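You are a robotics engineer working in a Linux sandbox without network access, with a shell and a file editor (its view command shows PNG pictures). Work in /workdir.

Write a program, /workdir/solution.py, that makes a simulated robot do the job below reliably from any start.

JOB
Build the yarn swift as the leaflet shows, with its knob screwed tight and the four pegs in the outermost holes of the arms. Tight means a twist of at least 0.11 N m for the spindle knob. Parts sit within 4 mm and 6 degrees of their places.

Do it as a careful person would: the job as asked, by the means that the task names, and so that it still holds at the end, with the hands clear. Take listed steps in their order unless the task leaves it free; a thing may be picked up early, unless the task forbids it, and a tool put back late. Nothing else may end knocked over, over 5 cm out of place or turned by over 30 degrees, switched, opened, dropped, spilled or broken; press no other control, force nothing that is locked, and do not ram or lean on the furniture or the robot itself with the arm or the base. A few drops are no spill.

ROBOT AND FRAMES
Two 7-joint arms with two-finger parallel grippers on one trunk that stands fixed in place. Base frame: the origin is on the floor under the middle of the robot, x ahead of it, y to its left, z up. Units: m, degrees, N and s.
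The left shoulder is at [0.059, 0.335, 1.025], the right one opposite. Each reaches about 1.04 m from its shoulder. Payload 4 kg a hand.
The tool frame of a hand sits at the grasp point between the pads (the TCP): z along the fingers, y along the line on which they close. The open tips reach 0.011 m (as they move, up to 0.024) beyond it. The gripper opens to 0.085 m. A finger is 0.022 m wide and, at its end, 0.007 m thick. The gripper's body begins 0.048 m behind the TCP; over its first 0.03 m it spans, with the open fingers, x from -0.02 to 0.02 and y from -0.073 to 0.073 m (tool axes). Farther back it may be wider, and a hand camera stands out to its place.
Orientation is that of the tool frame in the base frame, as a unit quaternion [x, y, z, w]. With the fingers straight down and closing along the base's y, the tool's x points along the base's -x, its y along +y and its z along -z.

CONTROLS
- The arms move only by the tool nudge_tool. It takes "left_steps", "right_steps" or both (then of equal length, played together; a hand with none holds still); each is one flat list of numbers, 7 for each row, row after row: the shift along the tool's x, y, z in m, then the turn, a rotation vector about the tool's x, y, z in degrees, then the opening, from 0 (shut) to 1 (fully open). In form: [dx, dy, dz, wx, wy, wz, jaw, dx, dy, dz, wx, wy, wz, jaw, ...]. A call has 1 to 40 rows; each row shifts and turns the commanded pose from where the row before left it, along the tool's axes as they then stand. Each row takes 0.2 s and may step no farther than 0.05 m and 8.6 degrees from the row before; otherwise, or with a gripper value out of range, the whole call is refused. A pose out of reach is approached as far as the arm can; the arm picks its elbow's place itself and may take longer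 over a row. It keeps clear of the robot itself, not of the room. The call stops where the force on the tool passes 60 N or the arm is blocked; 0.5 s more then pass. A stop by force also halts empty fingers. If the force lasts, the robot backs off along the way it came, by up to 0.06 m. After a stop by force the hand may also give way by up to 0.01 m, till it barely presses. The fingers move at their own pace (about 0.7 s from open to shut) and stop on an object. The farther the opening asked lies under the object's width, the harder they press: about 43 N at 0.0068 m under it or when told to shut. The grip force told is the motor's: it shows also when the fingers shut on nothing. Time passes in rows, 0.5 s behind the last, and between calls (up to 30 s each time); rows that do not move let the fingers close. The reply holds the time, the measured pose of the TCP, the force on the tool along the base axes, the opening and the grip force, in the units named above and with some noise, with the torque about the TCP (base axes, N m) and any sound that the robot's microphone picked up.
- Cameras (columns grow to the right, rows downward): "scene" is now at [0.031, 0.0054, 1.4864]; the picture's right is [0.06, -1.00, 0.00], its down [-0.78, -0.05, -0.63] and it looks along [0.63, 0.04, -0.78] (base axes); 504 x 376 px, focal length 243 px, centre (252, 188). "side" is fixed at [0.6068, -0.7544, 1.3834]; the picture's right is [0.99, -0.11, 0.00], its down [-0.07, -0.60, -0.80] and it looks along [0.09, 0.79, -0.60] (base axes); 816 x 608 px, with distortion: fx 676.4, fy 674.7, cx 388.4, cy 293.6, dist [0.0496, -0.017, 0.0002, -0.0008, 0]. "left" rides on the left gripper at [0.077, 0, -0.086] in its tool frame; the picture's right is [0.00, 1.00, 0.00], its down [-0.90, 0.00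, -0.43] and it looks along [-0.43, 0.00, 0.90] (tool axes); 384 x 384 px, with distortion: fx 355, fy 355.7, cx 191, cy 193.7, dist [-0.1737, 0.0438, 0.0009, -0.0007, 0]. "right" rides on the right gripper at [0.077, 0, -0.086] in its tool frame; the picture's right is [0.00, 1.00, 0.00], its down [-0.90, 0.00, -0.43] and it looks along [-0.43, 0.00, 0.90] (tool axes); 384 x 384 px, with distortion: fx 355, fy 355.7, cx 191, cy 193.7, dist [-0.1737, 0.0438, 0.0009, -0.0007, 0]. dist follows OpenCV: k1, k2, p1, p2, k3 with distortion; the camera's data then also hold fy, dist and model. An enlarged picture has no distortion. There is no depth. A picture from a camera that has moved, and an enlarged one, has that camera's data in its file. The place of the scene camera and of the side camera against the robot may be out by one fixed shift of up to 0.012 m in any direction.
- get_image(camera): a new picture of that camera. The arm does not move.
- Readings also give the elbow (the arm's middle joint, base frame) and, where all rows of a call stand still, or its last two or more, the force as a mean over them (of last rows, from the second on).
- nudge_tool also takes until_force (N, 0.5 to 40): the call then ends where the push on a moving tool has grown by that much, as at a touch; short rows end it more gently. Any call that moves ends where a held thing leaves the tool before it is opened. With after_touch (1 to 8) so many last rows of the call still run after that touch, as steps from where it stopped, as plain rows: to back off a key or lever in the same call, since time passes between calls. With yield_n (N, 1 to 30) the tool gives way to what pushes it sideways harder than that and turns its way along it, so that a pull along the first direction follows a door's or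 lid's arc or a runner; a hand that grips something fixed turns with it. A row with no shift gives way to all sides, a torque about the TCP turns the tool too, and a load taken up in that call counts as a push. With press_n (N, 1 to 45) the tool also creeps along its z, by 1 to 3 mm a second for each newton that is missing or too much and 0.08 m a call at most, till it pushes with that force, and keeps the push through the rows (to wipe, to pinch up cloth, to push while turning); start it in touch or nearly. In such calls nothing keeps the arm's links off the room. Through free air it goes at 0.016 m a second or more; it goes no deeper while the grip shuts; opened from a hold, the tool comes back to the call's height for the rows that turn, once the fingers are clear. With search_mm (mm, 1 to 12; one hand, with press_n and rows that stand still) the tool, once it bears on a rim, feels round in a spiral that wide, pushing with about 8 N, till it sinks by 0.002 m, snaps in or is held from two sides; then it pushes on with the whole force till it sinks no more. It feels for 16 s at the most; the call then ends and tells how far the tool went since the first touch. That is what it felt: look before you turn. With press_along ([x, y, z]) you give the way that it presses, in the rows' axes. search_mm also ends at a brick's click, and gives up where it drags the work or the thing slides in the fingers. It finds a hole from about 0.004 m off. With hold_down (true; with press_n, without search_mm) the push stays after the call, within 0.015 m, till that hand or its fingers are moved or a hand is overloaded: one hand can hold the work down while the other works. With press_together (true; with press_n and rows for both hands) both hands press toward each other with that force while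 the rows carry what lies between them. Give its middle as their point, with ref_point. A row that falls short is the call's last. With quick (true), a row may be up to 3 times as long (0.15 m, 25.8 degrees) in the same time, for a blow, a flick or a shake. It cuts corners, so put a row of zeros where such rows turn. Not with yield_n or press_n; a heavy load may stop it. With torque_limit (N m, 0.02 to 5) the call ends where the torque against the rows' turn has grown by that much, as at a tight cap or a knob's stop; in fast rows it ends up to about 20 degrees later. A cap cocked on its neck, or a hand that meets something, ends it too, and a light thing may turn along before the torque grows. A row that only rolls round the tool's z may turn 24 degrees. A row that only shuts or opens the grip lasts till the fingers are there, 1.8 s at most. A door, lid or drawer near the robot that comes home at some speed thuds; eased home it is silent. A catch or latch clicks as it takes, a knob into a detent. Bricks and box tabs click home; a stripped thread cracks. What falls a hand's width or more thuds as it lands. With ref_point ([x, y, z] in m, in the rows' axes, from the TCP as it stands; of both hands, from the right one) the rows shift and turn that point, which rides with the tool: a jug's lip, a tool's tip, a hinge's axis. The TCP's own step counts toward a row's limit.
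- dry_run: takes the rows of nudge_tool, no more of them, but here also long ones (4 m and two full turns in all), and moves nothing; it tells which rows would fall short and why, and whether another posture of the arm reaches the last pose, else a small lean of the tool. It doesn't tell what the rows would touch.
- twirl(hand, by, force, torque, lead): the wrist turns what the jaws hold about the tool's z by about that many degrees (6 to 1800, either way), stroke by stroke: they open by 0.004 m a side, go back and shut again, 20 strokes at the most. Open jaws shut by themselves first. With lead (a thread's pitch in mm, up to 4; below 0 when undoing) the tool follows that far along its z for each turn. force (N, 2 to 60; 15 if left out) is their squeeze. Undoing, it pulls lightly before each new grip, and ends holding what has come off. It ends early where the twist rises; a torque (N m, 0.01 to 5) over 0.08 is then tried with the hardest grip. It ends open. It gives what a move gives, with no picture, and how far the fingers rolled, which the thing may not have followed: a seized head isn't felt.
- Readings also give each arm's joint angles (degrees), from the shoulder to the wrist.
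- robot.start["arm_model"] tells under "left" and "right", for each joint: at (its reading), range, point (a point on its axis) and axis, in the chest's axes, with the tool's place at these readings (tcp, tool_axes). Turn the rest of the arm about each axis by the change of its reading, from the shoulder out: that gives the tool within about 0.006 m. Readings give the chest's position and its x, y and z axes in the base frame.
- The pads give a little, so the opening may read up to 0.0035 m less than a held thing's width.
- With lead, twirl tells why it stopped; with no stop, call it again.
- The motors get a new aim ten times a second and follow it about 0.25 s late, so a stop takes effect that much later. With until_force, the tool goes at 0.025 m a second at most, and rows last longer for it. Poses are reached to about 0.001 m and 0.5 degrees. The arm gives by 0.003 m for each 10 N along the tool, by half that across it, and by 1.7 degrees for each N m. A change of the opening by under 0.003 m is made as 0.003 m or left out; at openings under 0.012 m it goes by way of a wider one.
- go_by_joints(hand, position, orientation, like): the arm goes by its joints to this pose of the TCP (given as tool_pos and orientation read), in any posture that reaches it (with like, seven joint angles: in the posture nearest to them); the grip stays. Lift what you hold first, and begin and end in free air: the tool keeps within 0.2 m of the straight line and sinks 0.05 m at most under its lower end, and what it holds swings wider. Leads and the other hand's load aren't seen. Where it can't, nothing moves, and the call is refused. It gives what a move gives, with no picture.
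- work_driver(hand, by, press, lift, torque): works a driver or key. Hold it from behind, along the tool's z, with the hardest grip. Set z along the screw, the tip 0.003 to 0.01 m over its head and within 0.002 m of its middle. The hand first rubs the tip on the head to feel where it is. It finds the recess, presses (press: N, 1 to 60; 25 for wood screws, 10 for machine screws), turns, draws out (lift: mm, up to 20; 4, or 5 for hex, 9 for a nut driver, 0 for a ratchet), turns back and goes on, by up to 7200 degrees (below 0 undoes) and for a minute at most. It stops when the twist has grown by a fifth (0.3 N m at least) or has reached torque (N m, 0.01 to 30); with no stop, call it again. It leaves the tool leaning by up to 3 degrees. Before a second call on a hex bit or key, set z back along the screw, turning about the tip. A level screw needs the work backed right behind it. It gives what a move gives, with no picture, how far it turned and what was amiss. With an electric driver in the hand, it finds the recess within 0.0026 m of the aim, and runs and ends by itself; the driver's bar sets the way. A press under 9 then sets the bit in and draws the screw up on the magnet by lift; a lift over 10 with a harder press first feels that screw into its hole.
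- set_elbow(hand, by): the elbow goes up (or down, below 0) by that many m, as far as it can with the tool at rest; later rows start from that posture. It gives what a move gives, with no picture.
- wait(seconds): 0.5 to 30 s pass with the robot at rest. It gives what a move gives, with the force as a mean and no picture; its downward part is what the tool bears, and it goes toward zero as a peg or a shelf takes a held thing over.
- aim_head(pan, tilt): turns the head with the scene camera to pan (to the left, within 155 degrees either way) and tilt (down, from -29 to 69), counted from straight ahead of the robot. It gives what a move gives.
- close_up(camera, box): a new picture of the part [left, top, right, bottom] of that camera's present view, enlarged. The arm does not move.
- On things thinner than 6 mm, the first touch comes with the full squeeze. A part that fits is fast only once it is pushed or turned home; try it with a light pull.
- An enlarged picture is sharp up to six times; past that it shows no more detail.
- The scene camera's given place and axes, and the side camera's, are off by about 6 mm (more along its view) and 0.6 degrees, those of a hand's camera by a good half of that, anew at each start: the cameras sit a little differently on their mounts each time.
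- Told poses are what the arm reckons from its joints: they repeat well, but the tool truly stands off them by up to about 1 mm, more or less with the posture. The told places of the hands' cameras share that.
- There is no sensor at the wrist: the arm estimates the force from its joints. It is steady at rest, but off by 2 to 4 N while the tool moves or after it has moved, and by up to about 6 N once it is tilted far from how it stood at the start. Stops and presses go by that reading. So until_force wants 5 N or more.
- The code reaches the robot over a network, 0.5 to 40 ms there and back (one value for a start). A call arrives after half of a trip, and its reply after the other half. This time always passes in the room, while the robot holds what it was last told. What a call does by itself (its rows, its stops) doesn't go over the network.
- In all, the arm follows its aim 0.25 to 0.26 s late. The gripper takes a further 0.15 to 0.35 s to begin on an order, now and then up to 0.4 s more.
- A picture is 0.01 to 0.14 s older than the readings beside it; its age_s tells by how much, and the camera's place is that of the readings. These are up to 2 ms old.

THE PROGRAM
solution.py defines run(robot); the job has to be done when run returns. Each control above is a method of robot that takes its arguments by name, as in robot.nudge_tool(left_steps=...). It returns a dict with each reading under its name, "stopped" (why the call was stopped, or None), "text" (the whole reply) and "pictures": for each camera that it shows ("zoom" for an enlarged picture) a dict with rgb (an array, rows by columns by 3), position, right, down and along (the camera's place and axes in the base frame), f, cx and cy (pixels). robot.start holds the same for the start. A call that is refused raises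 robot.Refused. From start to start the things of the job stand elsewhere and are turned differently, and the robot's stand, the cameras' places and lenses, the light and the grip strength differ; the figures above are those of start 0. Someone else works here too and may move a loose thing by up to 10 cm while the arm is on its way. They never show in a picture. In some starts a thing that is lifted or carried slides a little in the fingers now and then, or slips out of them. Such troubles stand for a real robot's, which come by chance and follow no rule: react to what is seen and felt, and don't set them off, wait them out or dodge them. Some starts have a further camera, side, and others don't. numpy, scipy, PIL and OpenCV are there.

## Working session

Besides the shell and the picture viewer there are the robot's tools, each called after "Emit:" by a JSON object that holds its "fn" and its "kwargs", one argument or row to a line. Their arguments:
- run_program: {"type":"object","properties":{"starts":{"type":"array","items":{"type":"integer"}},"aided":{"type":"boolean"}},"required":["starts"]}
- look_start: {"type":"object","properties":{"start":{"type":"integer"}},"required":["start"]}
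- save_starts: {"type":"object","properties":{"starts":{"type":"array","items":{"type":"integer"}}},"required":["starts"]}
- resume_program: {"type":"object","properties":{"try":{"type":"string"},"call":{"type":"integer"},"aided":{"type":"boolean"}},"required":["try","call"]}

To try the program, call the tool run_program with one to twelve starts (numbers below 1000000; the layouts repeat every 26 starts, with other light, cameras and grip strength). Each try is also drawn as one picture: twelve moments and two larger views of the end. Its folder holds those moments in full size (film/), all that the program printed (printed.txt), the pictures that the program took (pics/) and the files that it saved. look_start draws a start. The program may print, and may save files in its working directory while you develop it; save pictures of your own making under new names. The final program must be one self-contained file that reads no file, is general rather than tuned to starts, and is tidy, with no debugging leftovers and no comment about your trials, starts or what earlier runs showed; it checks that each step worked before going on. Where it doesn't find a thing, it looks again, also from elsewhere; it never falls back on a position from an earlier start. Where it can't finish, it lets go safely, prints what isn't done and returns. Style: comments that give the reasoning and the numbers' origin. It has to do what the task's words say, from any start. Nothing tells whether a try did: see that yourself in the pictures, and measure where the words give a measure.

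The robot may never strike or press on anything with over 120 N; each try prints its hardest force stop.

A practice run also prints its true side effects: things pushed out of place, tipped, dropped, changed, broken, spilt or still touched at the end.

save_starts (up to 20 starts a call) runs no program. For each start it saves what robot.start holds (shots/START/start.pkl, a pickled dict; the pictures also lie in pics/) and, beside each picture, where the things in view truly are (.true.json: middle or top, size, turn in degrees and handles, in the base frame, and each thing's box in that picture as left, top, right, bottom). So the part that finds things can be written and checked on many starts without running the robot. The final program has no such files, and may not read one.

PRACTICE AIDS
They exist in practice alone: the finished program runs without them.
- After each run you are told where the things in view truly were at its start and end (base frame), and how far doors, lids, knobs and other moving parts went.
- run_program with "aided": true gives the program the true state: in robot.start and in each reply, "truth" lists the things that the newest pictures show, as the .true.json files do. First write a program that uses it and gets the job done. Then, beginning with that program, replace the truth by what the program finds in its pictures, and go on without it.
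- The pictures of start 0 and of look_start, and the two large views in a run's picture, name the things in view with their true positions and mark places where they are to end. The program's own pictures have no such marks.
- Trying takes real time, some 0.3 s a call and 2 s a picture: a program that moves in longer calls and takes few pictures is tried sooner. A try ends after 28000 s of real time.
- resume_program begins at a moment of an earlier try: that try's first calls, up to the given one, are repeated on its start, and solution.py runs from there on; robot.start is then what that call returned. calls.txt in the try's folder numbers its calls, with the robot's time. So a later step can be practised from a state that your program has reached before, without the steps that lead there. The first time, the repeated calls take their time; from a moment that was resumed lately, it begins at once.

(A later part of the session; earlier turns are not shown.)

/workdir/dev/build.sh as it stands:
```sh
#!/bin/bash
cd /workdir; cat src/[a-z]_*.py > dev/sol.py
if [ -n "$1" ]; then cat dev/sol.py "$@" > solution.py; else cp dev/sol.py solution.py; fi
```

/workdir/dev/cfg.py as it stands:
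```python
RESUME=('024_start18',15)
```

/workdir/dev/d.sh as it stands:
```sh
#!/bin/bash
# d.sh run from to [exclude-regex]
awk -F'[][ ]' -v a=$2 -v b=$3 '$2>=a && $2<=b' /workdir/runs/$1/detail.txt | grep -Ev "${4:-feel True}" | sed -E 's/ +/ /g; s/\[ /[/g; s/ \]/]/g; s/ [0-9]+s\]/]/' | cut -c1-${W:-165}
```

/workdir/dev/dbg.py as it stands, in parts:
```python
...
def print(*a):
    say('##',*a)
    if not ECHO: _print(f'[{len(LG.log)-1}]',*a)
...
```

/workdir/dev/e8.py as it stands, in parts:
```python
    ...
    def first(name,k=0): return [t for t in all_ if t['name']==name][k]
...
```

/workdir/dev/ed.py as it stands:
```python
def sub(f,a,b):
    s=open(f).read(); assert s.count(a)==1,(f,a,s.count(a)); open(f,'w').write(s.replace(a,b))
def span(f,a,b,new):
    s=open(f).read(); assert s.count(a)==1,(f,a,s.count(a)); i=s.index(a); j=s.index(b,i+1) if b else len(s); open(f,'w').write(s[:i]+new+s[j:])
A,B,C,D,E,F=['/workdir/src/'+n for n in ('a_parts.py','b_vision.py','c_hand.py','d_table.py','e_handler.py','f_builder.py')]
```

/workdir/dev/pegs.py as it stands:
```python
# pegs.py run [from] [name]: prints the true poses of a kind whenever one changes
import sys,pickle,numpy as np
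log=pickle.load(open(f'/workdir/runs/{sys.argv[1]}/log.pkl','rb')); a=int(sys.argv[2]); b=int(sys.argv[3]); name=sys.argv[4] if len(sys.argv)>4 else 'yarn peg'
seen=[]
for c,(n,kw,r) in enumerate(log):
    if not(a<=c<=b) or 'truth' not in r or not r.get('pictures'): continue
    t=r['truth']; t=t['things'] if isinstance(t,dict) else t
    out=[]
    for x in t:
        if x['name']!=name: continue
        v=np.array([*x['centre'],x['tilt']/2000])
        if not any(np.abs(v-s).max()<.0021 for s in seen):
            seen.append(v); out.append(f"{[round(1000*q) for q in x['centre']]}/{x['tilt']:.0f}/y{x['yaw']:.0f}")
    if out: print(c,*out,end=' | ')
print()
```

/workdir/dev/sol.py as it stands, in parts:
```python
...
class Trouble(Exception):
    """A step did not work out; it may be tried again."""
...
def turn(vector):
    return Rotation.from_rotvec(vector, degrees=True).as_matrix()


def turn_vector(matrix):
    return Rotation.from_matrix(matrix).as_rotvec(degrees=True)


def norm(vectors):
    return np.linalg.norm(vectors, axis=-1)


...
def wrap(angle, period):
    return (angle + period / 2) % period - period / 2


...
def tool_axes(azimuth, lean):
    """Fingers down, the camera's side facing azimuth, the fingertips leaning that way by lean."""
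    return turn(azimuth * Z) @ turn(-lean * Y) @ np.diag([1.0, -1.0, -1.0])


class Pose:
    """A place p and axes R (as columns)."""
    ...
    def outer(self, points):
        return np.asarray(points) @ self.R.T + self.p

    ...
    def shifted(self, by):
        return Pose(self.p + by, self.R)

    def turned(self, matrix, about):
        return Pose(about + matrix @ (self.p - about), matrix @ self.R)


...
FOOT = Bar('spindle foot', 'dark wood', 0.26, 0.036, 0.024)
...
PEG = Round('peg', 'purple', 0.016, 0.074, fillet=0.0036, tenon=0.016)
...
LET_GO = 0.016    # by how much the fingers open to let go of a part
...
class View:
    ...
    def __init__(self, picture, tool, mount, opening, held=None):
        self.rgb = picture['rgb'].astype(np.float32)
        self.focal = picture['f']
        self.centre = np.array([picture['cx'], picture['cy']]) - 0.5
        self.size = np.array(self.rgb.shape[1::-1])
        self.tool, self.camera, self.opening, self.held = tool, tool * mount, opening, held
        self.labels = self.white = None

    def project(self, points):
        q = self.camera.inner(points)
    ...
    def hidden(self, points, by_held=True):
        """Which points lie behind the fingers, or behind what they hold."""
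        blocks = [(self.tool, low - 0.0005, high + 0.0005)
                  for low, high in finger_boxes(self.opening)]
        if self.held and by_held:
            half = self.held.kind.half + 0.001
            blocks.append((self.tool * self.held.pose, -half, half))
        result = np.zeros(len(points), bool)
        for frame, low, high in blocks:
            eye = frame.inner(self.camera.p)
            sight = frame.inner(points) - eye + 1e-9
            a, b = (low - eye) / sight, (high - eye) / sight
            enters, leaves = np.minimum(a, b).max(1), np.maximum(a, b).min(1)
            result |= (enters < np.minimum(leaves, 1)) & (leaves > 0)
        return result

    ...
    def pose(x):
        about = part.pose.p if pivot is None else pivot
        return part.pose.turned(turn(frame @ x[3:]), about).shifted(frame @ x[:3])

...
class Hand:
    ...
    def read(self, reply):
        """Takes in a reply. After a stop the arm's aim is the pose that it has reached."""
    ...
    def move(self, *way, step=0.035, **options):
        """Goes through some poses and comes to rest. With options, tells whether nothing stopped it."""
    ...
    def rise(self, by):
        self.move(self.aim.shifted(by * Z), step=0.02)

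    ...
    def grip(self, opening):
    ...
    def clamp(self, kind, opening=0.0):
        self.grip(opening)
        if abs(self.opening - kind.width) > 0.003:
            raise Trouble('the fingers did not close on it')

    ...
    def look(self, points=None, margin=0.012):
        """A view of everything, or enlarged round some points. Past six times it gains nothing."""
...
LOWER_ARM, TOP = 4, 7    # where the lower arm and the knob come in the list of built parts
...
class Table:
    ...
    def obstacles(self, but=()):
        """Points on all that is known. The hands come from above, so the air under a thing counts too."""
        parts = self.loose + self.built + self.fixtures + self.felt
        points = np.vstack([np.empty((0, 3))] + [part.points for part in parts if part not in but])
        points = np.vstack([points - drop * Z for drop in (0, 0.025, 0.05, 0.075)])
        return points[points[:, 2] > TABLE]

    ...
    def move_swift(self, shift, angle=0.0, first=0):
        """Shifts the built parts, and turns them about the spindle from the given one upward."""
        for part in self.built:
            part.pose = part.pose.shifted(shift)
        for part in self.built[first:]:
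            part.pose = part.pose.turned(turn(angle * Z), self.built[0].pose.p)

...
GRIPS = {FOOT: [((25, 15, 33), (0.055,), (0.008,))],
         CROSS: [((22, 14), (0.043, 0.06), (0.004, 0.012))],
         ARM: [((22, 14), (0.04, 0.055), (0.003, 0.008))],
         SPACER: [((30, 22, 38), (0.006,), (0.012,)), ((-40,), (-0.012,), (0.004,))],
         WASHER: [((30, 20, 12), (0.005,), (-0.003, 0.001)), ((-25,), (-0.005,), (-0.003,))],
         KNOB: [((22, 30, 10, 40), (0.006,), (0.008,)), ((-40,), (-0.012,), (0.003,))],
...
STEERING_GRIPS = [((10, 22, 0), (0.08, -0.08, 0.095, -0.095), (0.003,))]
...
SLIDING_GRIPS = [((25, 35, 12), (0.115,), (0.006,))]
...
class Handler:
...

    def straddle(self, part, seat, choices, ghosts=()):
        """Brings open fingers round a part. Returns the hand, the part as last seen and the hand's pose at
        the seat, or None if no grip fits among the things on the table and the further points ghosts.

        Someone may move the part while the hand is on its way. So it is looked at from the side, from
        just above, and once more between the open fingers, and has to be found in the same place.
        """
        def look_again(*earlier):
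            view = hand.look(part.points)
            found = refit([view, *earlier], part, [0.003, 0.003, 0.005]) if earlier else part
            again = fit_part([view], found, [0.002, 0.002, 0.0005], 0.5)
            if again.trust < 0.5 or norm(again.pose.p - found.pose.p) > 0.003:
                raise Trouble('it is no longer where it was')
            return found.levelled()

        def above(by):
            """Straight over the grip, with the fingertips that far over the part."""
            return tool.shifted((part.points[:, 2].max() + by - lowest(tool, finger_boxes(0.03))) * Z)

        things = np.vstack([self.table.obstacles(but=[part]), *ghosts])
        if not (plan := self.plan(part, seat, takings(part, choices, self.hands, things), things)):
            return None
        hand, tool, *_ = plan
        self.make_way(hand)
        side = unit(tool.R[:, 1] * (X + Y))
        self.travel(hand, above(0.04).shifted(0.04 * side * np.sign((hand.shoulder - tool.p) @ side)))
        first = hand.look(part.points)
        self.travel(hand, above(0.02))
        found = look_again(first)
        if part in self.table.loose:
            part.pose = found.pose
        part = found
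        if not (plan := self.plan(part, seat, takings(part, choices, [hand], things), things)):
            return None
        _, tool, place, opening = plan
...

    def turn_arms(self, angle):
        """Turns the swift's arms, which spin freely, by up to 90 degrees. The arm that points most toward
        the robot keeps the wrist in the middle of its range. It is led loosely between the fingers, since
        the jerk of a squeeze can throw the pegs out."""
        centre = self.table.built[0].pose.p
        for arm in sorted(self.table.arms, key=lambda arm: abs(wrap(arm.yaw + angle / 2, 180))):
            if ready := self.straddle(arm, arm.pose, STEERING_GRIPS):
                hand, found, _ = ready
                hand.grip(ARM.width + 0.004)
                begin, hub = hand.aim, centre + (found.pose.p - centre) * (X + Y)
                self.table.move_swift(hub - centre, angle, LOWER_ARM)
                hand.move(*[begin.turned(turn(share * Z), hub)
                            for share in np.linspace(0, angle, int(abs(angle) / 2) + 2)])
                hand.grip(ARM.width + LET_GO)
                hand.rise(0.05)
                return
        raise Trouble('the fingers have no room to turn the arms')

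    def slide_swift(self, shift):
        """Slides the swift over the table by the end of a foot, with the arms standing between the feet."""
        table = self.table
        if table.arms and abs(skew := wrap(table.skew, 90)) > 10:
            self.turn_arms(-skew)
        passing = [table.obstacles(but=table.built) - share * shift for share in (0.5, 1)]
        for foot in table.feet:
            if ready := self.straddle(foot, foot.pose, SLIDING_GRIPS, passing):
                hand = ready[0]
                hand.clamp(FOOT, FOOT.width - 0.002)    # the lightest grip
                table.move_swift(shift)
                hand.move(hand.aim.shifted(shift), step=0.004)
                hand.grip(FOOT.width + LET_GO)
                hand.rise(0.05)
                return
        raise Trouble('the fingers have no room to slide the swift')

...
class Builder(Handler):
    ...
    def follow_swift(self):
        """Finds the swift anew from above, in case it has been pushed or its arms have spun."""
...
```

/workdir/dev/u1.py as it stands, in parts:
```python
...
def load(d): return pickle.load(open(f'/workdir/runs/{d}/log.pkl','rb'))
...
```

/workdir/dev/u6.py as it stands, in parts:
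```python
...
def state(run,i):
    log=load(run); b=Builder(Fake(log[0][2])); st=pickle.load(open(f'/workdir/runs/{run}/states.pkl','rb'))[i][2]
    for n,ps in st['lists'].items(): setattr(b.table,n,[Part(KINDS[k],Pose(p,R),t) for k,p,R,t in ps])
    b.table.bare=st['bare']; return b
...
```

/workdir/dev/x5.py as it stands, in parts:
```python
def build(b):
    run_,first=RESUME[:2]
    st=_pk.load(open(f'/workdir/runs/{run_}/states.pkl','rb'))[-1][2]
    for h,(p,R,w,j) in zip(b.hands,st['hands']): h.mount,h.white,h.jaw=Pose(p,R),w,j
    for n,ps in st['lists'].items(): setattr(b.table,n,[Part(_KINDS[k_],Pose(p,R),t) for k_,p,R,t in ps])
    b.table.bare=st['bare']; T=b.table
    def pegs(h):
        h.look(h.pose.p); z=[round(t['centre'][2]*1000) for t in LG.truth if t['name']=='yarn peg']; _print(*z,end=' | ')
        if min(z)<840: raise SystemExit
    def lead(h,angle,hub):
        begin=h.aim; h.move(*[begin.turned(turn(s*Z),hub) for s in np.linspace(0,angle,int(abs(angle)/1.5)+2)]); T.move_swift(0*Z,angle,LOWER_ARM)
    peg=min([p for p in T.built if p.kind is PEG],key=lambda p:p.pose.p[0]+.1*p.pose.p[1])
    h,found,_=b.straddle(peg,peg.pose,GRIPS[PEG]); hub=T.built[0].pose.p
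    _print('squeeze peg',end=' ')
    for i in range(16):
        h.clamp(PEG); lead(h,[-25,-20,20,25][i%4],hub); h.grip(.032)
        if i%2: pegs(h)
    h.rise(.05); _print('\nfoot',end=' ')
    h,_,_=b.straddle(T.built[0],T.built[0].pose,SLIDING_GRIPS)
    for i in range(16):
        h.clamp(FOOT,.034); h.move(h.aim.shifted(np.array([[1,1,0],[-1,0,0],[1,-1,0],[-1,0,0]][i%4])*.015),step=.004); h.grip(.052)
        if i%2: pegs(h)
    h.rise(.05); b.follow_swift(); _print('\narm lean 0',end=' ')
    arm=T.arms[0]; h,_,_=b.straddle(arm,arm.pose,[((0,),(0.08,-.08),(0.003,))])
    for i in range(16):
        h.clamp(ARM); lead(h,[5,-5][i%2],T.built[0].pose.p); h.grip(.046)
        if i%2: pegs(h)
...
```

Emit:
{"fn": "resume_program", "kwargs": {
  "try": "024_start18",
  "call": 753,
  "aided": true
}}

```text
start 18: the program ran to its end; ended at 1248 s after 79 calls; force stops 0; side effects: none; picture: runs/030_start18/film.png
truly, at the start (base frame, m): spindle foot middle [0.712, 0.071, 0.789], turned -179.0 degrees; cross foot middle [0.713, 0.227, 0.758], turned -178.0 degrees; spindle spacer middle [0.566, -0.342, 0.759], turned -78.0 degrees; nylon washer middle [0.735, -0.335, 0.757], turned -90.0 degrees; nylon washer middle [0.795, -0.335, 0.757], turned -90.0 degrees; swift arm middle [0.705, 0.3, 0.755], turned 0.0 degrees; swift arm middle [0.705, 0.366, 0.755], turned 0.0 degrees; yarn peg middle [0.615, -0.255, 0.792], turned -90.0 degrees; yarn peg middle [0.672, -0.255, 0.792], turned -90.0 degrees; yarn peg middle [0.729, -0.255, 0.792], turned -90.0 degrees; yarn peg middle [0.786, -0.255, 0.792], turned -90.0 degrees; spindle knob middle [0.684, -0.343, 0.757], turned 73.0 degrees; arm board middle [0.705, 0.3, 0.743], turned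 -90.0 degrees
truly, at the end (base frame, m): spindle foot middle [0.634, -0.029, 0.789], turned -91.0 degrees; cross foot middle [0.634, -0.029, 0.752], turned 179.0 degrees; spindle spacer middle [0.634, -0.03, 0.779], turned -78.0 degrees; nylon washer middle [0.634, -0.029, 0.821], turned -109.0 degrees; swift arm middle [0.633, -0.029, 0.809], turned -48.0 degrees; swift arm middle [0.633, -0.029, 0.809], turned 44.0 degrees; yarn peg middle [0.529, 0.086, 0.848], turned -112.0 degrees; yarn peg middle [0.745, 0.077, 0.848], turned -75.0 degrees; yarn peg middle [0.521, -0.136, 0.847], turned -90.0 degrees; yarn peg middle [0.738, -0.144, 0.848], turned -92.0 degrees; spindle knob middle [0.634, -0.029, 0.836], turned 76.0 degrees; arm board middle [0.705, 0.3, 0.743], turned -90.0 degrees; peg board middle [0.7, -0.295, 0.751], turned -90.0 degrees
squeeze peg 848 849 847 848 | 848 849 847 848 | 848 849 847 848 | 848 848 847 848 | 848 849 847 848 | 848 848 847 848 | 848 849 847 848 | 848 848 847 848 | 
foot [77] Gave up at: it is no longer where it was. Not built in: nothing.
calls 80 clock 1247.5 cpu 2
```

```bash
cd /workdir; PYTHONPATH=dev python3 - <<'E'
from ed import *
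sub(B,"""        self.labels = self.white = None
""","""        self.labels = self.white = None
        self.screens = []    # further parts that are known to stand in the way of the eye
""")
sub(B,'''"""Which points lie behind the fingers, or behind what they hold."""''','''"""Which points lie behind the fingers, behind what they hold or behind a screen."""''')
sub(B,"""        if self.held and by_held:
""","""        blocks += [(part.pose, -part.kind.half, part.kind.half) for part in self.screens]
        if self.held and by_held:
""")
sub(E,"""        def look_again(*earlier):
            view = hand.look(part.points)
""","""        def look():
            view = hand.look(part.points)
            view.screens = screens
            return view

        def look_again(*earlier):
            view = look()
""")
sub(E,"first = hand.look(part.points)","first = look()")
sub(E,"""        things = np.vstack([self.table.obstacles(but=[part]), *ghosts])
""","""        things = np.vstack([self.table.obstacles(but=[part]), *ghosts])
        screens = [other for other in self.table.built if other.pose.p[2] > part.pose.p[2] + 0.005]
""")
E
sed -i 's/for i in range(16):\n        h.clamp(PEG)/XX/' dev/x5.py; python3 - <<'E'
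s=open('/workdir/dev/x5.py').read()
i=s.index("    peg=min("); j=s.index("    h,_,_=b.straddle(T.built[0]")
s=s[:i]+"    b.follow_swift()\n"+s[j:]
s=s.replace("for i in range(16):\n        h.clamp(FOOT","for i in range(24):\n        h.clamp(FOOT")
open('/workdir/dev/x5.py','w').write(s)
E
dev/build.sh dev/dbg.py dev/cfg.py dev/x5.py
```

```text
(no output)
```

Emit:
{"fn": "resume_program", "kwargs": {
  "try": "024_start18",
  "call": 753,
  "aided": true
}}

```text
start 18: the program ran to its end; ended at 1358 s after 184 calls; force stops 0; side effects: none; picture: runs/031_start18/film.png
truly, at the start (base frame, m): spindle foot middle [0.712, 0.071, 0.789], turned -179.0 degrees; cross foot middle [0.713, 0.227, 0.758], turned -178.0 degrees; spindle spacer middle [0.566, -0.342, 0.759], turned -78.0 degrees; nylon washer middle [0.735, -0.335, 0.757], turned -90.0 degrees; nylon washer middle [0.795, -0.335, 0.757], turned -90.0 degrees; swift arm middle [0.705, 0.3, 0.755], turned 0.0 degrees; swift arm middle [0.705, 0.366, 0.755], turned 0.0 degrees; yarn peg middle [0.615, -0.255, 0.792], turned -90.0 degrees; yarn peg middle [0.672, -0.255, 0.792], turned -90.0 degrees; yarn peg middle [0.729, -0.255, 0.792], turned -90.0 degrees; yarn peg middle [0.786, -0.255, 0.792], turned -90.0 degrees; spindle knob middle [0.684, -0.343, 0.757], turned 73.0 degrees; arm board middle [0.705, 0.3, 0.743], turned -90.0 degrees
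truly, at the end (base frame, m): spindle foot middle [0.64, -0.027, 0.789], turned -92.0 degrees; cross foot middle [0.64, -0.027, 0.752], turned 179.0 degrees; spindle spacer middle [0.64, -0.027, 0.779], turned -76.0 degrees; nylon washer middle [0.641, -0.027, 0.821], turned -110.0 degrees; swift arm middle [0.641, -0.027, 0.809], turned -41.0 degrees; swift arm middle [0.641, -0.027, 0.809], turned 50.0 degrees; yarn peg middle [0.525, 0.074, 0.848], turned -105.0 degrees; yarn peg middle [0.74, 0.092, 0.847], turned -68.0 degrees; yarn peg middle [0.543, -0.147, 0.849], turned -83.0 degrees; yarn peg middle [0.759, -0.13, 0.848], turned -85.0 degrees; spindle knob middle [0.64, -0.027, 0.836], turned 75.0 degrees; arm board middle [0.705, 0.3, 0.743], turned -90.0 degrees; peg board middle [0.7, -0.295, 0.751], turned -90.0 degrees
848 848 848 848 | 848 848 848 848 | 848 848 848 848 | 848 848 848 848 | 848 848 848 848 | 848 848 848 848 | 848 848 848 848 | 848 848 848 848 | 848 848 848 848 | 848 848 848 848 | 848 848 848 848 | 848 848 848 848 | 
arm lean 0 848 847 849 848 | 848 847 849 848 | 848 847 849 848 | 848 847 849 848 | 848 847 849 848 | 848 847 849 848 | 848 847 849 848 | 848 847 849 848 | [180] The swift is built.
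calls 185 clock 1358.2 cpu 3
```

```bash
cd /workdir/dev; ./build.sh; cat > u7.py <<'E'
from u6 import *
b=state('027_start18',0); h=b.hands[1]; print(h.upper,h.lower,h.wrist,h.shoulder)
for y in(-.06,-.03,0,.03):
    print(y,[ (x,round(norm(Pose([x,y,.86],tool_axes(0,0)).outer(h.wrist)+.04*Z-h.shoulder)/(h.upper+h.lower),3)) for x in(.635,.66,.68,.70)])
import json,glob
for s in range(26):
    t=json.load(open(glob.glob(f'/workdir/shots/{s}/pics/*scene*.true.json')[0])); t=t['things'] if isinstance(t,dict) else t
    g=lambda n:[(int(x['centre'][0]*1000),int(x['centre'][1]*1000)) for x in t if x['name']==n]
    print(s,g('peg board'),g('arm board'),g('spindle foot'),g('cross foot'),g('yarn peg')[::3],end='\n' if s%2 else ' || ')
E
python3 u7.py
```

```text
0.4207238286572321 0.31440017493633815 [-0.   -0.   -0.31] [ 0.06 -0.33  1.02]
-0.06 [(0.635, np.float64(0.906)), (0.66, np.float64(0.936)), (0.68, np.float64(0.96)), (0.7, np.float64(0.984))]
-0.03 [(0.635, np.float64(0.924)), (0.66, np.float64(0.953)), (0.68, np.float64(0.977)), (0.7, np.float64(1.0))]
0 [(0.635, np.float64(0.943)), (0.66, np.float64(0.972)), (0.68, np.float64(0.995)), (0.7, np.float64(1.018))]
0.03 [(0.635, np.float64(0.963)), (0.66, np.float64(0.991)), (0.68, np.float64(1.014)), (0.7, np.float64(1.037))]
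0 [(700, -295)] [(688, 293)] [(678, -37)] [(690, 225)] [(615, -255), (786, -255)] || 1 [] [(695, 291)] [(683, 73)] [(692, 223)] [(623, -257), (794, -259)]
2 [(700, -345)] [] [(707, -89)] [(705, 182)] [(615, -305), (786, -305)] || 3 [(700, -295)] [(701, 285)] [(704, 76)] [(697, 218)] [(615, -255), (786, -255)]
4 [(700, -295)] [] [(691, -11)] [(695, 236)] [(615, -255), (786, -255)] || 5 [(700, -295)] [(693, 286)] [(687, 2)] [(695, 218)] [(615, -255), (786, -255)]
6 [(700, -245)] [(703, 343)] [(697, -5)] [(698, 275)] [(615, -205), (786, -205)] || 7 [(700, -345)] [] [(729, -96)] [(692, 185)] [(615, -305), (786, -305)]
8 [] [(708, 290)] [(704, 82)] [(709, 222)] [(615, -255), (786, -255)] || 9 [(700, -345)] [] [(687, -38)] [(706, 176)] [(615, -305), (786, -305)]
10 [(680, -303)] [(692, 286)] [(679, 67)] [(664, 211)] [(595, -262), (766, -263)] || 11 [(700, -195)] [(705, 400)] [(680, 98)] [(751, 317)] [(615, -155), (786, -155)]
12 [] [(704, 250)] [(705, -149)] [(706, 182)] [(615, -305), (786, -305)] || 13 [(700, -345)] [(686, 250)] [(698, -164)] [(713, 178)] [(615, -305), (786, -305)]
14 [(700, -195)] [(700, 396)] [(726, 78)] [(700, 328)] [(615, -155), (786, -155)] || 15 [] [] [(712, -17)] [(687, 229)] [(615, -255), (786, -255)]
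16 [(700, -295)] [] [(686, -66)] [(698, 229)] [(615, -255), (786, -255)] || 17 [(700, -345)] [(698, 252)] [(689, -127)] [(693, 184)] [(615, -305), (786, -305)]
18 [] [(705, 300)] [(712, 71)] [(713, 227)] [(615, -255), (786, -255)] || 19 [] [(690, 348)] [(680, 33)] [(693, 280)] [(615, -205), (786, -205)]
20 [] [(705, 250)] [(706, -7)] [(705, 182)] [(615, -305), (786, -305)] || 21 [(700, -245)] [(703, 346)] [(730, 71)] [(701, 278)] [(615, -205), (786, -205)]
22 [] [(701, 301)] [(683, -50)] [(702, 233)] [(615, -255), (786, -255)] || 23 [] [(705, 297)] [(708, 74)] [(673, 211)] [(615, -255), (786, -255)]
24 [(700, -245)] [(692, 350)] [(689, 62)] [(699, 283)] [(615, -205), (786, -205)] || 25 [(700, -345)] [(688, 236)] [(714, -137)] [(688, 168)] [(615, -305), (786, -305)]
```

```bash
cd /workdir; PYTHONPATH=dev python3 - <<'E'
from ed import *
sub(E,'''    def straddle(self, part, seat, choices, ghosts=()):
        """Brings open fingers round a part. Returns the hand, the part as last seen and the hand's pose at
        the seat, or None if no grip fits among the things on the table and the further points ghosts.
''','''    def straddle(self, part, seat, choices, things=None):
        """Brings open fingers round a part. Returns the hand, the part as last seen and the hand's pose at
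        the seat, or None if no grip fits among the things.
''')
sub(E,"""        things = np.vstack([self.table.obstacles(but=[part]), *ghosts])
""","""        things = self.table.obstacles(but=[part]) if things is None else things
""")
span(E,"    def turn_arms(self","    def slide_swift",'''    def turn_arms(self, angle):
        """Turns the swift's arms, which spin freely, by up to a right angle. Once there are pegs, it leads one
        of those round, since a finger that meets an arm can jolt them out. The handle that passes nearest
        to the robot comes first."""
        table, hub = self.table, self.table.built[0].pose.p
        pegs = sorted((part for part in table.built if part.kind is PEG),
                      key=lambda peg: peg.pose.turned(turn(angle / 2 * Z), hub).p[0])
        for handle in pegs or sorted(table.arms, key=lambda arm: abs(wrap(arm.yaw + angle / 2, 180))):
            end = handle.pose.turned(turn(angle * Z), hub)
            ready = (self.straddle(handle, end, GRIPS[PEG][:1], table.obstacles(but=table.built)) if pegs
                     else self.straddle(handle, handle.pose, STEERING_GRIPS))
            if ready:
                hand, found, place = ready
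                hand.clamp(handle.kind)
                twist = turn_vector(place.R @ hand.aim.R.T)[2] if pegs else angle
                centre = hub if pegs else found.pose.p
                way = []
                for share in np.linspace(0, 1, int(abs(angle) / 1.5) + 2):
                    shift = found.pose.turned(turn(share * angle * Z), centre).p - found.pose.p
                    way.append(hand.aim.turned(turn(share * twist * Z), found.pose.p).shifted(shift))
                table.move_swift(0 * Z, angle, LOWER_ARM)
                hand.move(*way)
                hand.grip(handle.kind.width + LET_GO)
                hand.rise(0.05)
                return
        raise Trouble('the fingers have no room to turn the arms')

''')
sub(E,"""        for foot in table.feet:
            if ready := self.straddle(foot, foot.pose, SLIDING_GRIPS, passing):""","""        for foot in table.feet:
            things = np.vstack([table.obstacles(but=[foot]), *passing])
            if ready := self.straddle(foot, foot.pose, SLIDING_GRIPS, things):""")
E
dev/build.sh dev/dbg.py
```

```text
(no output)
```

Emit:
{"fn": "run_program", "kwargs": {
  "starts": [6,13,14,25],
  "aided": true
}}

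```text
start 6: the program ran to its end; ended at 1243 s after 800 calls; force stops 0; side effects: none; picture: runs/032_start6/film.png
truly, at the start (base frame, m): spindle foot middle [0.697, -0.005, 0.789], turned 125.0 degrees; cross foot middle [0.698, 0.275, 0.758], turned -5.0 degrees; spindle spacer middle [0.541, -0.204, 0.755], turned -95.0 degrees; nylon washer middle [0.735, -0.285, 0.757], turned -90.0 degrees; nylon washer middle [0.795, -0.285, 0.757], turned -90.0 degrees; swift arm middle [0.703, 0.343, 0.755], turned -5.0 degrees; swift arm middle [0.708, 0.409, 0.755], turned -5.0 degrees; yarn peg middle [0.615, -0.205, 0.792], turned -90.0 degrees; yarn peg middle [0.672, -0.205, 0.792], turned -90.0 degrees; yarn peg middle [0.729, -0.205, 0.792], turned -90.0 degrees; yarn peg middle [0.786, -0.205, 0.792], turned -90.0 degrees; spindle knob middle [0.611, -0.262, 0.757], turned -15.0 degrees; peg board middle [0.7, -0.245, 0.751], turned -90.0 degrees; arm board middle [0.703, 0.343, 0.743], turned -95.0 degrees
truly, at the end (base frame, m): spindle foot middle [0.635, -0.01, 0.789], turned 89.0 degrees; cross foot middle [0.635, -0.01, 0.752], turned -2.0 degrees; spindle spacer middle [0.634, -0.01, 0.779], turned -88.0 degrees; nylon washer middle [0.634, -0.01, 0.797], turned -88.0 degrees; nylon washer middle [0.634, -0.01, 0.821], turned 77.0 degrees; swift arm middle [0.635, -0.009, 0.809], turned 135.0 degrees; swift arm middle [0.635, -0.009, 0.809], turned -134.0 degrees; yarn peg middle [0.525, 0.101, 0.848], turned -76.0 degrees; yarn peg middle [0.743, 0.103, 0.847], turned 2.0 degrees; yarn peg middle [0.744, -0.119, 0.848], turned -90.0 degrees; yarn peg middle [0.527, -0.121, 0.849], turned -176.0 degrees; spindle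 knob middle [0.635, -0.01, 0.836], turned -45.0 degrees; arm board middle [0.703, 0.343, 0.743], turned -95.0 degrees; peg board middle [0.7, -0.245, 0.751], turned -90.0 degrees
[799] The swift is built.
calls 801 clock 1243.0 cpu 41

start 13: the program ran to its end; ended at 1431 s after 1134 calls; force stops 0; side effects: none; picture: runs/032_start13/film.png
truly, at the start (base frame, m): spindle foot middle [0.698, -0.164, 0.789], turned 172.0 degrees; cross foot middle [0.713, 0.178, 0.758], turned 172.0 degrees; spindle spacer middle [0.536, -0.341, 0.755], turned 61.0 degrees; nylon washer middle [0.735, -0.385, 0.757], turned -90.0 degrees; nylon washer middle [0.795, -0.385, 0.757], turned -90.0 degrees; swift arm middle [0.686, 0.25, 0.755], turned 0.0 degrees; swift arm middle [0.687, 0.316, 0.755], turned 0.0 degrees; yarn peg middle [0.615, -0.305, 0.792], turned -90.0 degrees; yarn peg middle [0.672, -0.305, 0.792], turned -90.0 degrees; yarn peg middle [0.729, -0.305, 0.792], turned -90.0 degrees; yarn peg middle [0.786, -0.305, 0.792], turned -90.0 degrees; spindle knob middle [0.667, -0.346, 0.757], turned -92.0 degrees; peg board middle [0.7, -0.345, 0.751], turned -90.0 degrees; arm board middle [0.686, 0.25, 0.743], turned -90.0 degrees
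truly, at the end (base frame, m): spindle foot middle [0.637, -0.03, 0.789], turned -89.0 degrees; cross foot middle [0.637, -0.03, 0.752], turned -179.0 degrees; spindle spacer middle [0.636, -0.029, 0.779], turned 71.0 degrees; nylon washer middle [0.636, -0.029, 0.797], turned -79.0 degrees; nylon washer middle [0.637, -0.03, 0.821], turned -22.0 degrees; swift arm middle [0.638, -0.03, 0.809], turned 20.0 degrees; swift arm middle [0.637, -0.03, 0.809], turned 111.0 degrees; yarn peg middle [0.753, 0.089, 0.748], turned -126.0 degrees; yarn peg middle [0.607, 0.37, 0.785], turned 165.0 degrees; yarn peg middle [0.61, -0.239, 0.748], turned 53.0 degrees; yarn peg middle [0.6, -0.21, 0.785], turned -90.0 degrees; spindle knob middle [0.637, -0.03, 0.836], turned 180.0 degrees; peg board middle [0.7, -0.345, 0.751], turned -90.0 degrees; arm board middle [0.686, 0.25, 0.743], turned -90.0 degrees
[253] arm: it slipped out of the fingers
[353] arm: it slipped out of the fingers
[665] sound thud
[670] peg: it is not on its seat
[733] peg: it is not on its seat
[784] peg: the swift is no longer where it was
[1034] peg: it cannot be brought to its place
[1035] peg: the left hand fell short of its aim
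[1036] peg: the left hand fell short of its aim
[1037] peg: the left hand fell short of its aim
[1038] peg: the left hand fell short of its aim
[1042] peg: the left hand fell short of its aim
[1061] peg: the left hand fell short of its aim
[1102] peg: the swift is no longer where it was
[1131] peg: the left hand fell short of its aim
[1131] Gave up at: peg. Not built in: 3 x peg.
calls 1135 clock 1431.3 cpu 55

start 14: the program ran to its end; ended at 1483 s after 1097 calls; force stops 0; side effects: none; picture: runs/032_start14/film.png
truly, at the start (base frame, m): spindle foot middle [0.726, 0.078, 0.789], turned -160.0 degrees; cross foot middle [0.7, 0.328, 0.758], turned 0.0 degrees; spindle spacer middle [0.549, -0.235, 0.755], turned -74.0 degrees; nylon washer middle [0.735, -0.235, 0.757], turned -90.0 degrees; nylon washer middle [0.795, -0.235, 0.757], turned -90.0 degrees; swift arm middle [0.7, 0.396, 0.755], turned 0.0 degrees; swift arm middle [0.7, 0.462, 0.755], turned 0.0 degrees; yarn peg middle [0.615, -0.155, 0.792], turned -90.0 degrees; yarn peg middle [0.672, -0.155, 0.792], turned -90.0 degrees; yarn peg middle [0.729, -0.155, 0.792], turned -90.0 degrees; yarn peg middle [0.786, -0.155, 0.792], turned -90.0 degrees; spindle knob middle [0.544, -0.162, 0.751], turned -113.0 degrees; arm board middle [0.7, 0.396, 0.743], turned -90.0 degrees; peg board middle [0.7, -0.195, 0.751], turned -90.0 degrees
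truly, at the end (base frame, m): spindle foot middle [0.634, 0.036, 0.789], turned -90.0 degrees; cross foot middle [0.634, 0.036, 0.752], turned 0.0 degrees; spindle spacer middle [0.634, 0.036, 0.779], turned -76.0 degrees; nylon washer middle [0.634, 0.036, 0.797], turned -106.0 degrees; nylon washer middle [0.634, 0.036, 0.821], turned 90.0 degrees; swift arm middle [0.634, 0.037, 0.809], turned 136.0 degrees; swift arm middle [0.634, 0.037, 0.809], turned -132.0 degrees; yarn peg middle [0.523, 0.144, 0.848], turned -63.0 degrees; yarn peg middle [0.739, 0.152, 0.847], turned -56.0 degrees; yarn peg middle [0.747, -0.07, 0.848], turned -77.0 degrees; yarn peg middle [0.53, -0.078, 0.848], turned 167.0 degrees; spindle knob middle [0.634, 0.036, 0.836], turned -128.0 degrees; arm board middle [0.7, 0.396, 0.743], turned -90.0 degrees; peg board middle [0.7, -0.195, 0.751], turned -90.0 degrees
[63] spindle foot: it slipped out of the fingers
[721] peg: it is not on its seat
[858] peg: the fingers had no room to grip it
[1096] The swift is built.
calls 1098 clock 1483.1 cpu 77

start 25: the program ran to its end; ended at 1284 s after 1118 calls; force stops 0; side effects: none; picture: runs/032_start25/film.png
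truly, at the start (base frame, m): spindle foot middle [0.714, -0.137, 0.789], turned -10.0 degrees; cross foot middle [0.688, 0.168, 0.758], turned 0.0 degrees; spindle spacer middle [0.532, -0.38, 0.755], turned -173.0 degrees; nylon washer middle [0.735, -0.385, 0.757], turned -90.0 degrees; nylon washer middle [0.795, -0.385, 0.757], turned -90.0 degrees; swift arm middle [0.688, 0.236, 0.755], turned 0.0 degrees; swift arm middle [0.689, 0.302, 0.755], turned 0.0 degrees; yarn peg middle [0.615, -0.305, 0.792], turned -90.0 degrees; yarn peg middle [0.672, -0.305, 0.792], turned -90.0 degrees; yarn peg middle [0.729, -0.305, 0.792], turned -90.0 degrees; yarn peg middle [0.786, -0.305, 0.792], turned -90.0 degrees; spindle knob middle [0.607, -0.353, 0.757], turned 177.0 degrees; arm board middle [0.688, 0.236, 0.743], turned -90.0 degrees; peg board middle [0.7, -0.345, 0.751], turned -90.0 degrees
truly, at the end (base frame, m): spindle foot middle [0.714, -0.137, 0.789], turned -10.0 degrees; cross foot middle [0.65, 0.029, 0.755], turned -91.0 degrees; spindle spacer middle [0.532, -0.38, 0.755], turned -173.0 degrees; nylon washer middle [0.735, -0.385, 0.757], turned -90.0 degrees; nylon washer middle [0.795, -0.385, 0.757], turned -90.0 degrees; swift arm middle [0.688, 0.236, 0.755], turned 0.0 degrees; swift arm middle [0.689, 0.302, 0.755], turned 0.0 degrees; yarn peg middle [0.615, -0.305, 0.792], turned -90.0 degrees; yarn peg middle [0.672, -0.305, 0.792], turned -90.0 degrees; yarn peg middle [0.729, -0.305, 0.792], turned -90.0 degrees; yarn peg middle [0.786, -0.305, 0.792], turned -90.0 degrees; spindle knob middle [0.607, -0.353, 0.757], turned 177.0 degrees; peg board middle [0.7, -0.345, 0.751], turned -90.0 degrees; arm board middle [0.688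, 0.236, 0.743], turned -90.0 degrees
[160] cross foot: it is nowhere to be seen
[247] cross foot: it is nowhere to be seen
[334] cross foot: it is nowhere to be seen
[420] cross foot: it is nowhere to be seen
[507] cross foot: it is nowhere to be seen
[593] cross foot: it is nowhere to be seen
[680] cross foot: it is nowhere to be seen
[767] cross foot: it is nowhere to be seen
[855] cross foot: it is nowhere to be seen
[941] cross foot: it is nowhere to be seen
[1029] cross foot: it is nowhere to be seen
[1115] cross foot: it is nowhere to be seen
[1115] Gave up at: cross foot. Not built in: 1 x cross foot, 2 x arm, 1 x spacer, 2 x washer, 1 x knob, 4 x peg.
calls 1119 clock 1284.4 cpu 158
```

```bash
cd /workdir; dev/d.sh 032_start25 0 100 "feel True|dry:" | cut -c1-230 | head -30; echo; dev/d.sh 032_start13 600 800 "feel True|stock|dry:|swift spindle" | cut -c1-150 | head -60
```

```text
[0] >>>> step 0 first look resume at 0
[8] mount True [1.03 0.43 -2.11]
[14] mount True [-1.7 -1.07 -1.85]
[22] stock spi686,155 arm688,235 armv688,302
[28] stock crov687,168 arm688,236 armv688,303
[38] stock spi714,-137 crov687,168 arm688,236 armv688,303 peg676,-323/90(0.62) peg613,-327/90(0.58) peg742,-331/90(0.56)
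[44] stock spi715,-135 crov687,168 arm688,236 armv688,303 spa532,-381 was735,-385 was796,-385 kno612,-350(0.64) peg788,-305 peg615,-304 peg673,-304 peg731,-304
[44] >>>> step 1 spindle foot resume at 42
[51] stock spi687,170 arm688,236 armv688,303 spa532,-381 was735,-385 was796,-385 kno612,-350(0.64) peg788,-305 peg615,-304 peg673,-304 peg731,-304
[52] plan spindle foot [687.3 169.8 759.8] tilt 0.0 q 0.76 yaw 179.6 | err [-26.7 306.8 7.8] tilt 0 yaw -10.0 ('left', 0, 25, 0.056, '->', -90, 25)
[64] plan spindle foot [686.2 167.5 756.5] tilt 0.0 q 0.80 yaw 179.6 | err [-27.8 304.5 4.5] tilt 0 yaw -10.0 ('left', 0, 25, 0.056, '->', -90, 25)
[71] hold spindle foot [686.8 168.7 800.6] tilt 2.6 q 0.71 yaw -180.0 | err [-27.2 305.7 48.6] tilt 0 yaw -10.0 in hand [43.58 -0.64 39.3]
[75] hold spindle foot [650.4 29.3 785.3] tilt 2.4 q 0.72 yaw 90.3 | err [-63.6 166.3 33.3] tilt 0 yaw -10.0 in hand [43.58 -0.58 39.27]
[77] stop: stopped in row 6 (left hand): the force on the tool changed by as much
[77] feel False [0.6 -0.2 6.] F [-0.3, 0.7, 0.2]
[79] put down spindle foot [650.4 29.3 757.9] tilt 0.0 q 1.00 yaw 89.6 | err [-63.6 166.3 5.9] tilt 0 yaw -10.0
[91] inspect spindle foot [650.1 30.2 755.8] tilt 0.0 q 0.80 yaw 89.4 | err [-63.9 167.2 3.8] tilt 0 yaw -10.0
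[91] == confirm spindle foot True
[91] >>>> step 2 cross foot resume at 89
[99] stock arm687,235 armv688,301 spa532,-381 was735,-385 was796,-385 kno612,-350(0.64) peg788,-305 peg615,-304 peg673,-304 peg731,-304

[600] plan peg [744.6 -138.6 855.] tilt 0.0 q 1.00 | err [-0.4 0.4 -1.] tilt 0 ('right', 0, 34, 0.036, '->', 15, 34)
[605] plan peg [744.5 -138.4 855.9] tilt 0.0 q 1.00 | err [-0.5 0.6 -0.1] tilt 0 ('right', 0, 34, 0.036, '->', 15, 34)
[614] turned arms 91.6
[628] plan peg [671.2 -304.8 800.] tilt 0.0 q 1.00 | err [-0.8 0.2 -0.] tilt 0 ('right', 0, 22, 0.036, '->', 0, 22)
[637] plan peg [671.6 -304.9 800.6] tilt 0.0 q 0.98 | err [-0.4 0.1 0.6] tilt 0 ('right', 0, 22, 0.036, '->', 0, 22)
[644] hold peg [671.5 -304.8 840.8] tilt 0.7 q 0.92 | err [-0.5 0.2 -0.2] tilt 0 in hand [-7.51 -0.09 32.61]
[650] hold peg [712. -156.8 888.5] tilt 0.2 q 0.94 | err [-1. 0.2 -0.5] tilt 0 in hand [-7.61 -0.04 32.71]
[653] hold peg [712. -113. 888.6] tilt 0.2 q 0.92 | err [-1. -0. -0.4] tilt 0 in hand [-7.57 -0.04 32.67]
[653] target arm [635.6 -27.5 809.2] tilt 0.1 q 0.98 yaw -45.5 | err [-0.4 0.5 0.2] tilt 0 yaw 46.0
[656] lined: true peg - hole [1.33 1.5 5.] tilt 0 | mouth err [0.49 1.45 0.41]
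[657] rocked 0.3 mm q 1.00
[659] rocked -0.9 mm q 1.00
[661] rocked 0.0 mm q 0.00
[663] rocked 0.0 mm q 0.00
[665] SOUND thud
[670] inspect peg [743.1 -141. 854.7] tilt 0.6 q 0.00 | err [14.1 164. 54.7] tilt 0
[670] == confirm peg False
[670] ## peg: it is not on its seat
[685] inspect peg [766.5 -113.6 855.2] tilt 3.2 q 0.00 | err [-19.5 191.4 55.2] tilt 0
[685] == confirm peg False
[691] plan peg [728. -304.7 800.5] tilt 0.0 q 1.00 | err [-1. 0.3 0.5] tilt 0 ('right', 0, 22, 0.036, '->', 0, 22)
[700] plan peg [728.7 -304.7 800.8] tilt 0.0 q 0.98 | err [-0.3 0.3 0.8] tilt 0 ('right', 0, 22, 0.036, '->', 0, 22)
[707] hold peg [728.4 -305.1 839.7] tilt 0.4 q 0.89 | err [-0.6 -0.1 -0.3] tilt 0 in hand [-7.85 -0.02 33.17]
[713] hold peg [728.4 -138.3 890.4] tilt 0.1 q 0.96 | err [-0.6 -0.3 0.4] tilt 0 in hand [-7.41 -0.03 32.22]
[716] hold peg [728. -94.5 890.7] tilt 0.1 q 0.96 | err [-0. 0.5 0.7] tilt 0 in hand [-7.28 -0.04 32.06]
[716] target arm [634.8 -28.6 809.6] tilt 0.3 q 0.98 yaw -33.4 | err [-0.2 0.4 0.6] tilt 0 yaw 56.0
[719] lined: true peg - hole [-0.99 -0.58 5.] tilt 0 | mouth err [-0.83 -0.54 1.26]
[720] rocked 0.0 mm q 0.00
[722] rocked 0.0 mm q 0.00
[724] rocked 0.0 mm q 0.00
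[726] rocked 0.0 mm q 0.00
[733] inspect peg [764. -115.2 855.4] tilt 3.7 q 0.00 | err [17. 10.8 -4.6] tilt 18
[733] == confirm peg False
[733] ## peg: it is not on its seat
[748] inspect peg [755.6 -125.3 860.] tilt 0.9 q 0.27 | err [8.6 0.7 0.] tilt 18
[748] == confirm peg False
[756] plan peg [785.5 -305.5 798.8] tilt 0.0 q 0.93 | err [-0.5 -0.5 -1.2] tilt 0 ('right', 0, 22, 0.036, '->', 0, 22)
[768] plan peg [785.5 -304.6 800.9] tilt 0.0 q 0.98 | err [-0.5 0.4 0.9] tilt 0 ('right', 0, 22, 0.036, '->', 0, 22)
[775] hold peg [785.5 -304.8 840.5] tilt 0.4 q 0.91 | err [-0.5 0.2 -0.5] tilt 0 in hand [-7.58 -0.02 32.46]
[781] hold peg [722.7 -147. 889.7] tilt 0.4 q 0.92 | err [-0.3 -0. -0.3] tilt 0 in hand [-7.25 -0.02 32.08]
[784] hold peg [723.4 -103.2 894.6] tilt 0.3 q 0.87 | err [-0.6 -0.2 0.6] tilt 0 in hand [-7.31 -0.02 32.14]
[784] ## peg: the swift is no longer where it was
[787] hold peg [700.1 -230. 822.7] tilt 0.2 q 0.91 | err [-0.9 -0. -0.3] tilt 0 in hand [-7.62 0.01 32.49]
[791] put down peg [699.8 -230.4 792.8] tilt 0.0 q 1.00 | err [-1.2 -0.4 -30.2] tilt 0
```

```bash
cd /workdir; dev/d.sh 032_start14 685 730 "feel True|stock|dry:|swift spindle" | cut -c1-150; python3 dev/pegs.py 032_start14 690 730 | cut -c1-600; python3 dev/pegs.py 032_start13 630 800 | cut -c1-1500
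```

```text
[688] plan peg [671. -155.6 799.8] tilt 0.0 q 0.97 | err [-1. -0.6 -0.2] tilt 0 ('right', 0, 22, 0.036, '->', 0, 22)
[695] hold peg [671.2 -156.3 839.8] tilt 0.3 q 0.97 | err [-0.8 -0.3 -1.2] tilt 0 in hand [-6.45 -0.08 32.54]
[701] hold peg [708.9 -93.2 889.4] tilt 0.2 q 0.95 | err [-1.1 -1.2 -0.6] tilt 0 in hand [-6.4 -0.04 32.44]
[704] hold peg [709.1 -48.8 889.5] tilt 0.2 q 0.94 | err [-0.9 -0.8 -0.5] tilt 0 in hand [-6.35 -0.04 32.38]
[704] target arm [632.6 35.3 809.7] tilt 0.5 q 0.93 yaw -44.7 | err [-1.4 -0.7 0.7] tilt 0 yaw 46.0
[707] lined: true peg - hole [0.4 -0.4 4.] tilt 0 | mouth err [-0.69 -0.09 -0.51]
[708] rocked -0.0 mm q 1.00
[710] rocked 0.0 mm q 1.00
[712] rocked 0.1 mm q 1.00
[714] rocked 0.1 mm q 1.00
[721] inspect peg [741.6 -74.6 854.6] tilt 3.0 q 0.00 | err [4.6 7.4 0.6] tilt 0
[721] == confirm peg False
[721] ## peg: it is not on its seat
692 [741, 147, 848]/0/y-60 [672, -155, 792]/0/y-90 [729, -155, 792]/0/y-90 [786, -155, 792]/0/y-90 | 695 [672, -156, 833]/0/y-90 | 700 [710, -92, 882]/0/y-90 | 703 [710, -48, 882]/0/y-90 | 707 [744, -74, 867]/0/y-90 | 710 [744, -74, 860]/0/y-90 | 712 [744, -74, 857]/0/y-90 | 714 [744, -73, 854]/0/y-90 | 718 [750, 139, 848]/0/y-63 [737, -82, 846]/0/y-153 | 
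632 [744, 84, 847]/0/y-75 [672, -305, 792]/0/y-90 [729, -305, 792]/0/y-90 [786, -305, 792]/0/y-90 | 644 [672, -305, 833]/0/y-90 | 649 [713, -157, 881]/0/y-90 | 652 [713, -113, 881]/0/y-90 | 656 [745, -138, 868]/0/y-90 | 659 [745, -138, 861]/0/y-90 | 661 [745, -138, 858]/0/y-90 | 663 [745, -138, 855]/0/y-90 | 667 [753, 89, 748]/90/y-126 [847, 119, 748]/90/y-123 | 707 [729, -305, 832]/0/y-90 | 712 [729, -138, 882]/0/y-98 | 715 [728, -94, 882]/0/y-98 | 719 [764, -114, 868]/0/y-98 | 722 [764, -114, 860]/0/y-98 | 726 [765, -114, 855]/0/y-98 | 730 [747, -126, 852]/18/y155 | 775 [786, -305, 833]/0/y-90 | 780 [709, -156, 852]/22/y137 [723, -147, 882]/0/y-90 | 783 [724, -103, 886]/0/y-90 | 787 [706, -158, 852]/22/y134 [701, -230, 815]/0/y-90 | 797 [700, -231, 785]/0/y-90 | 
```

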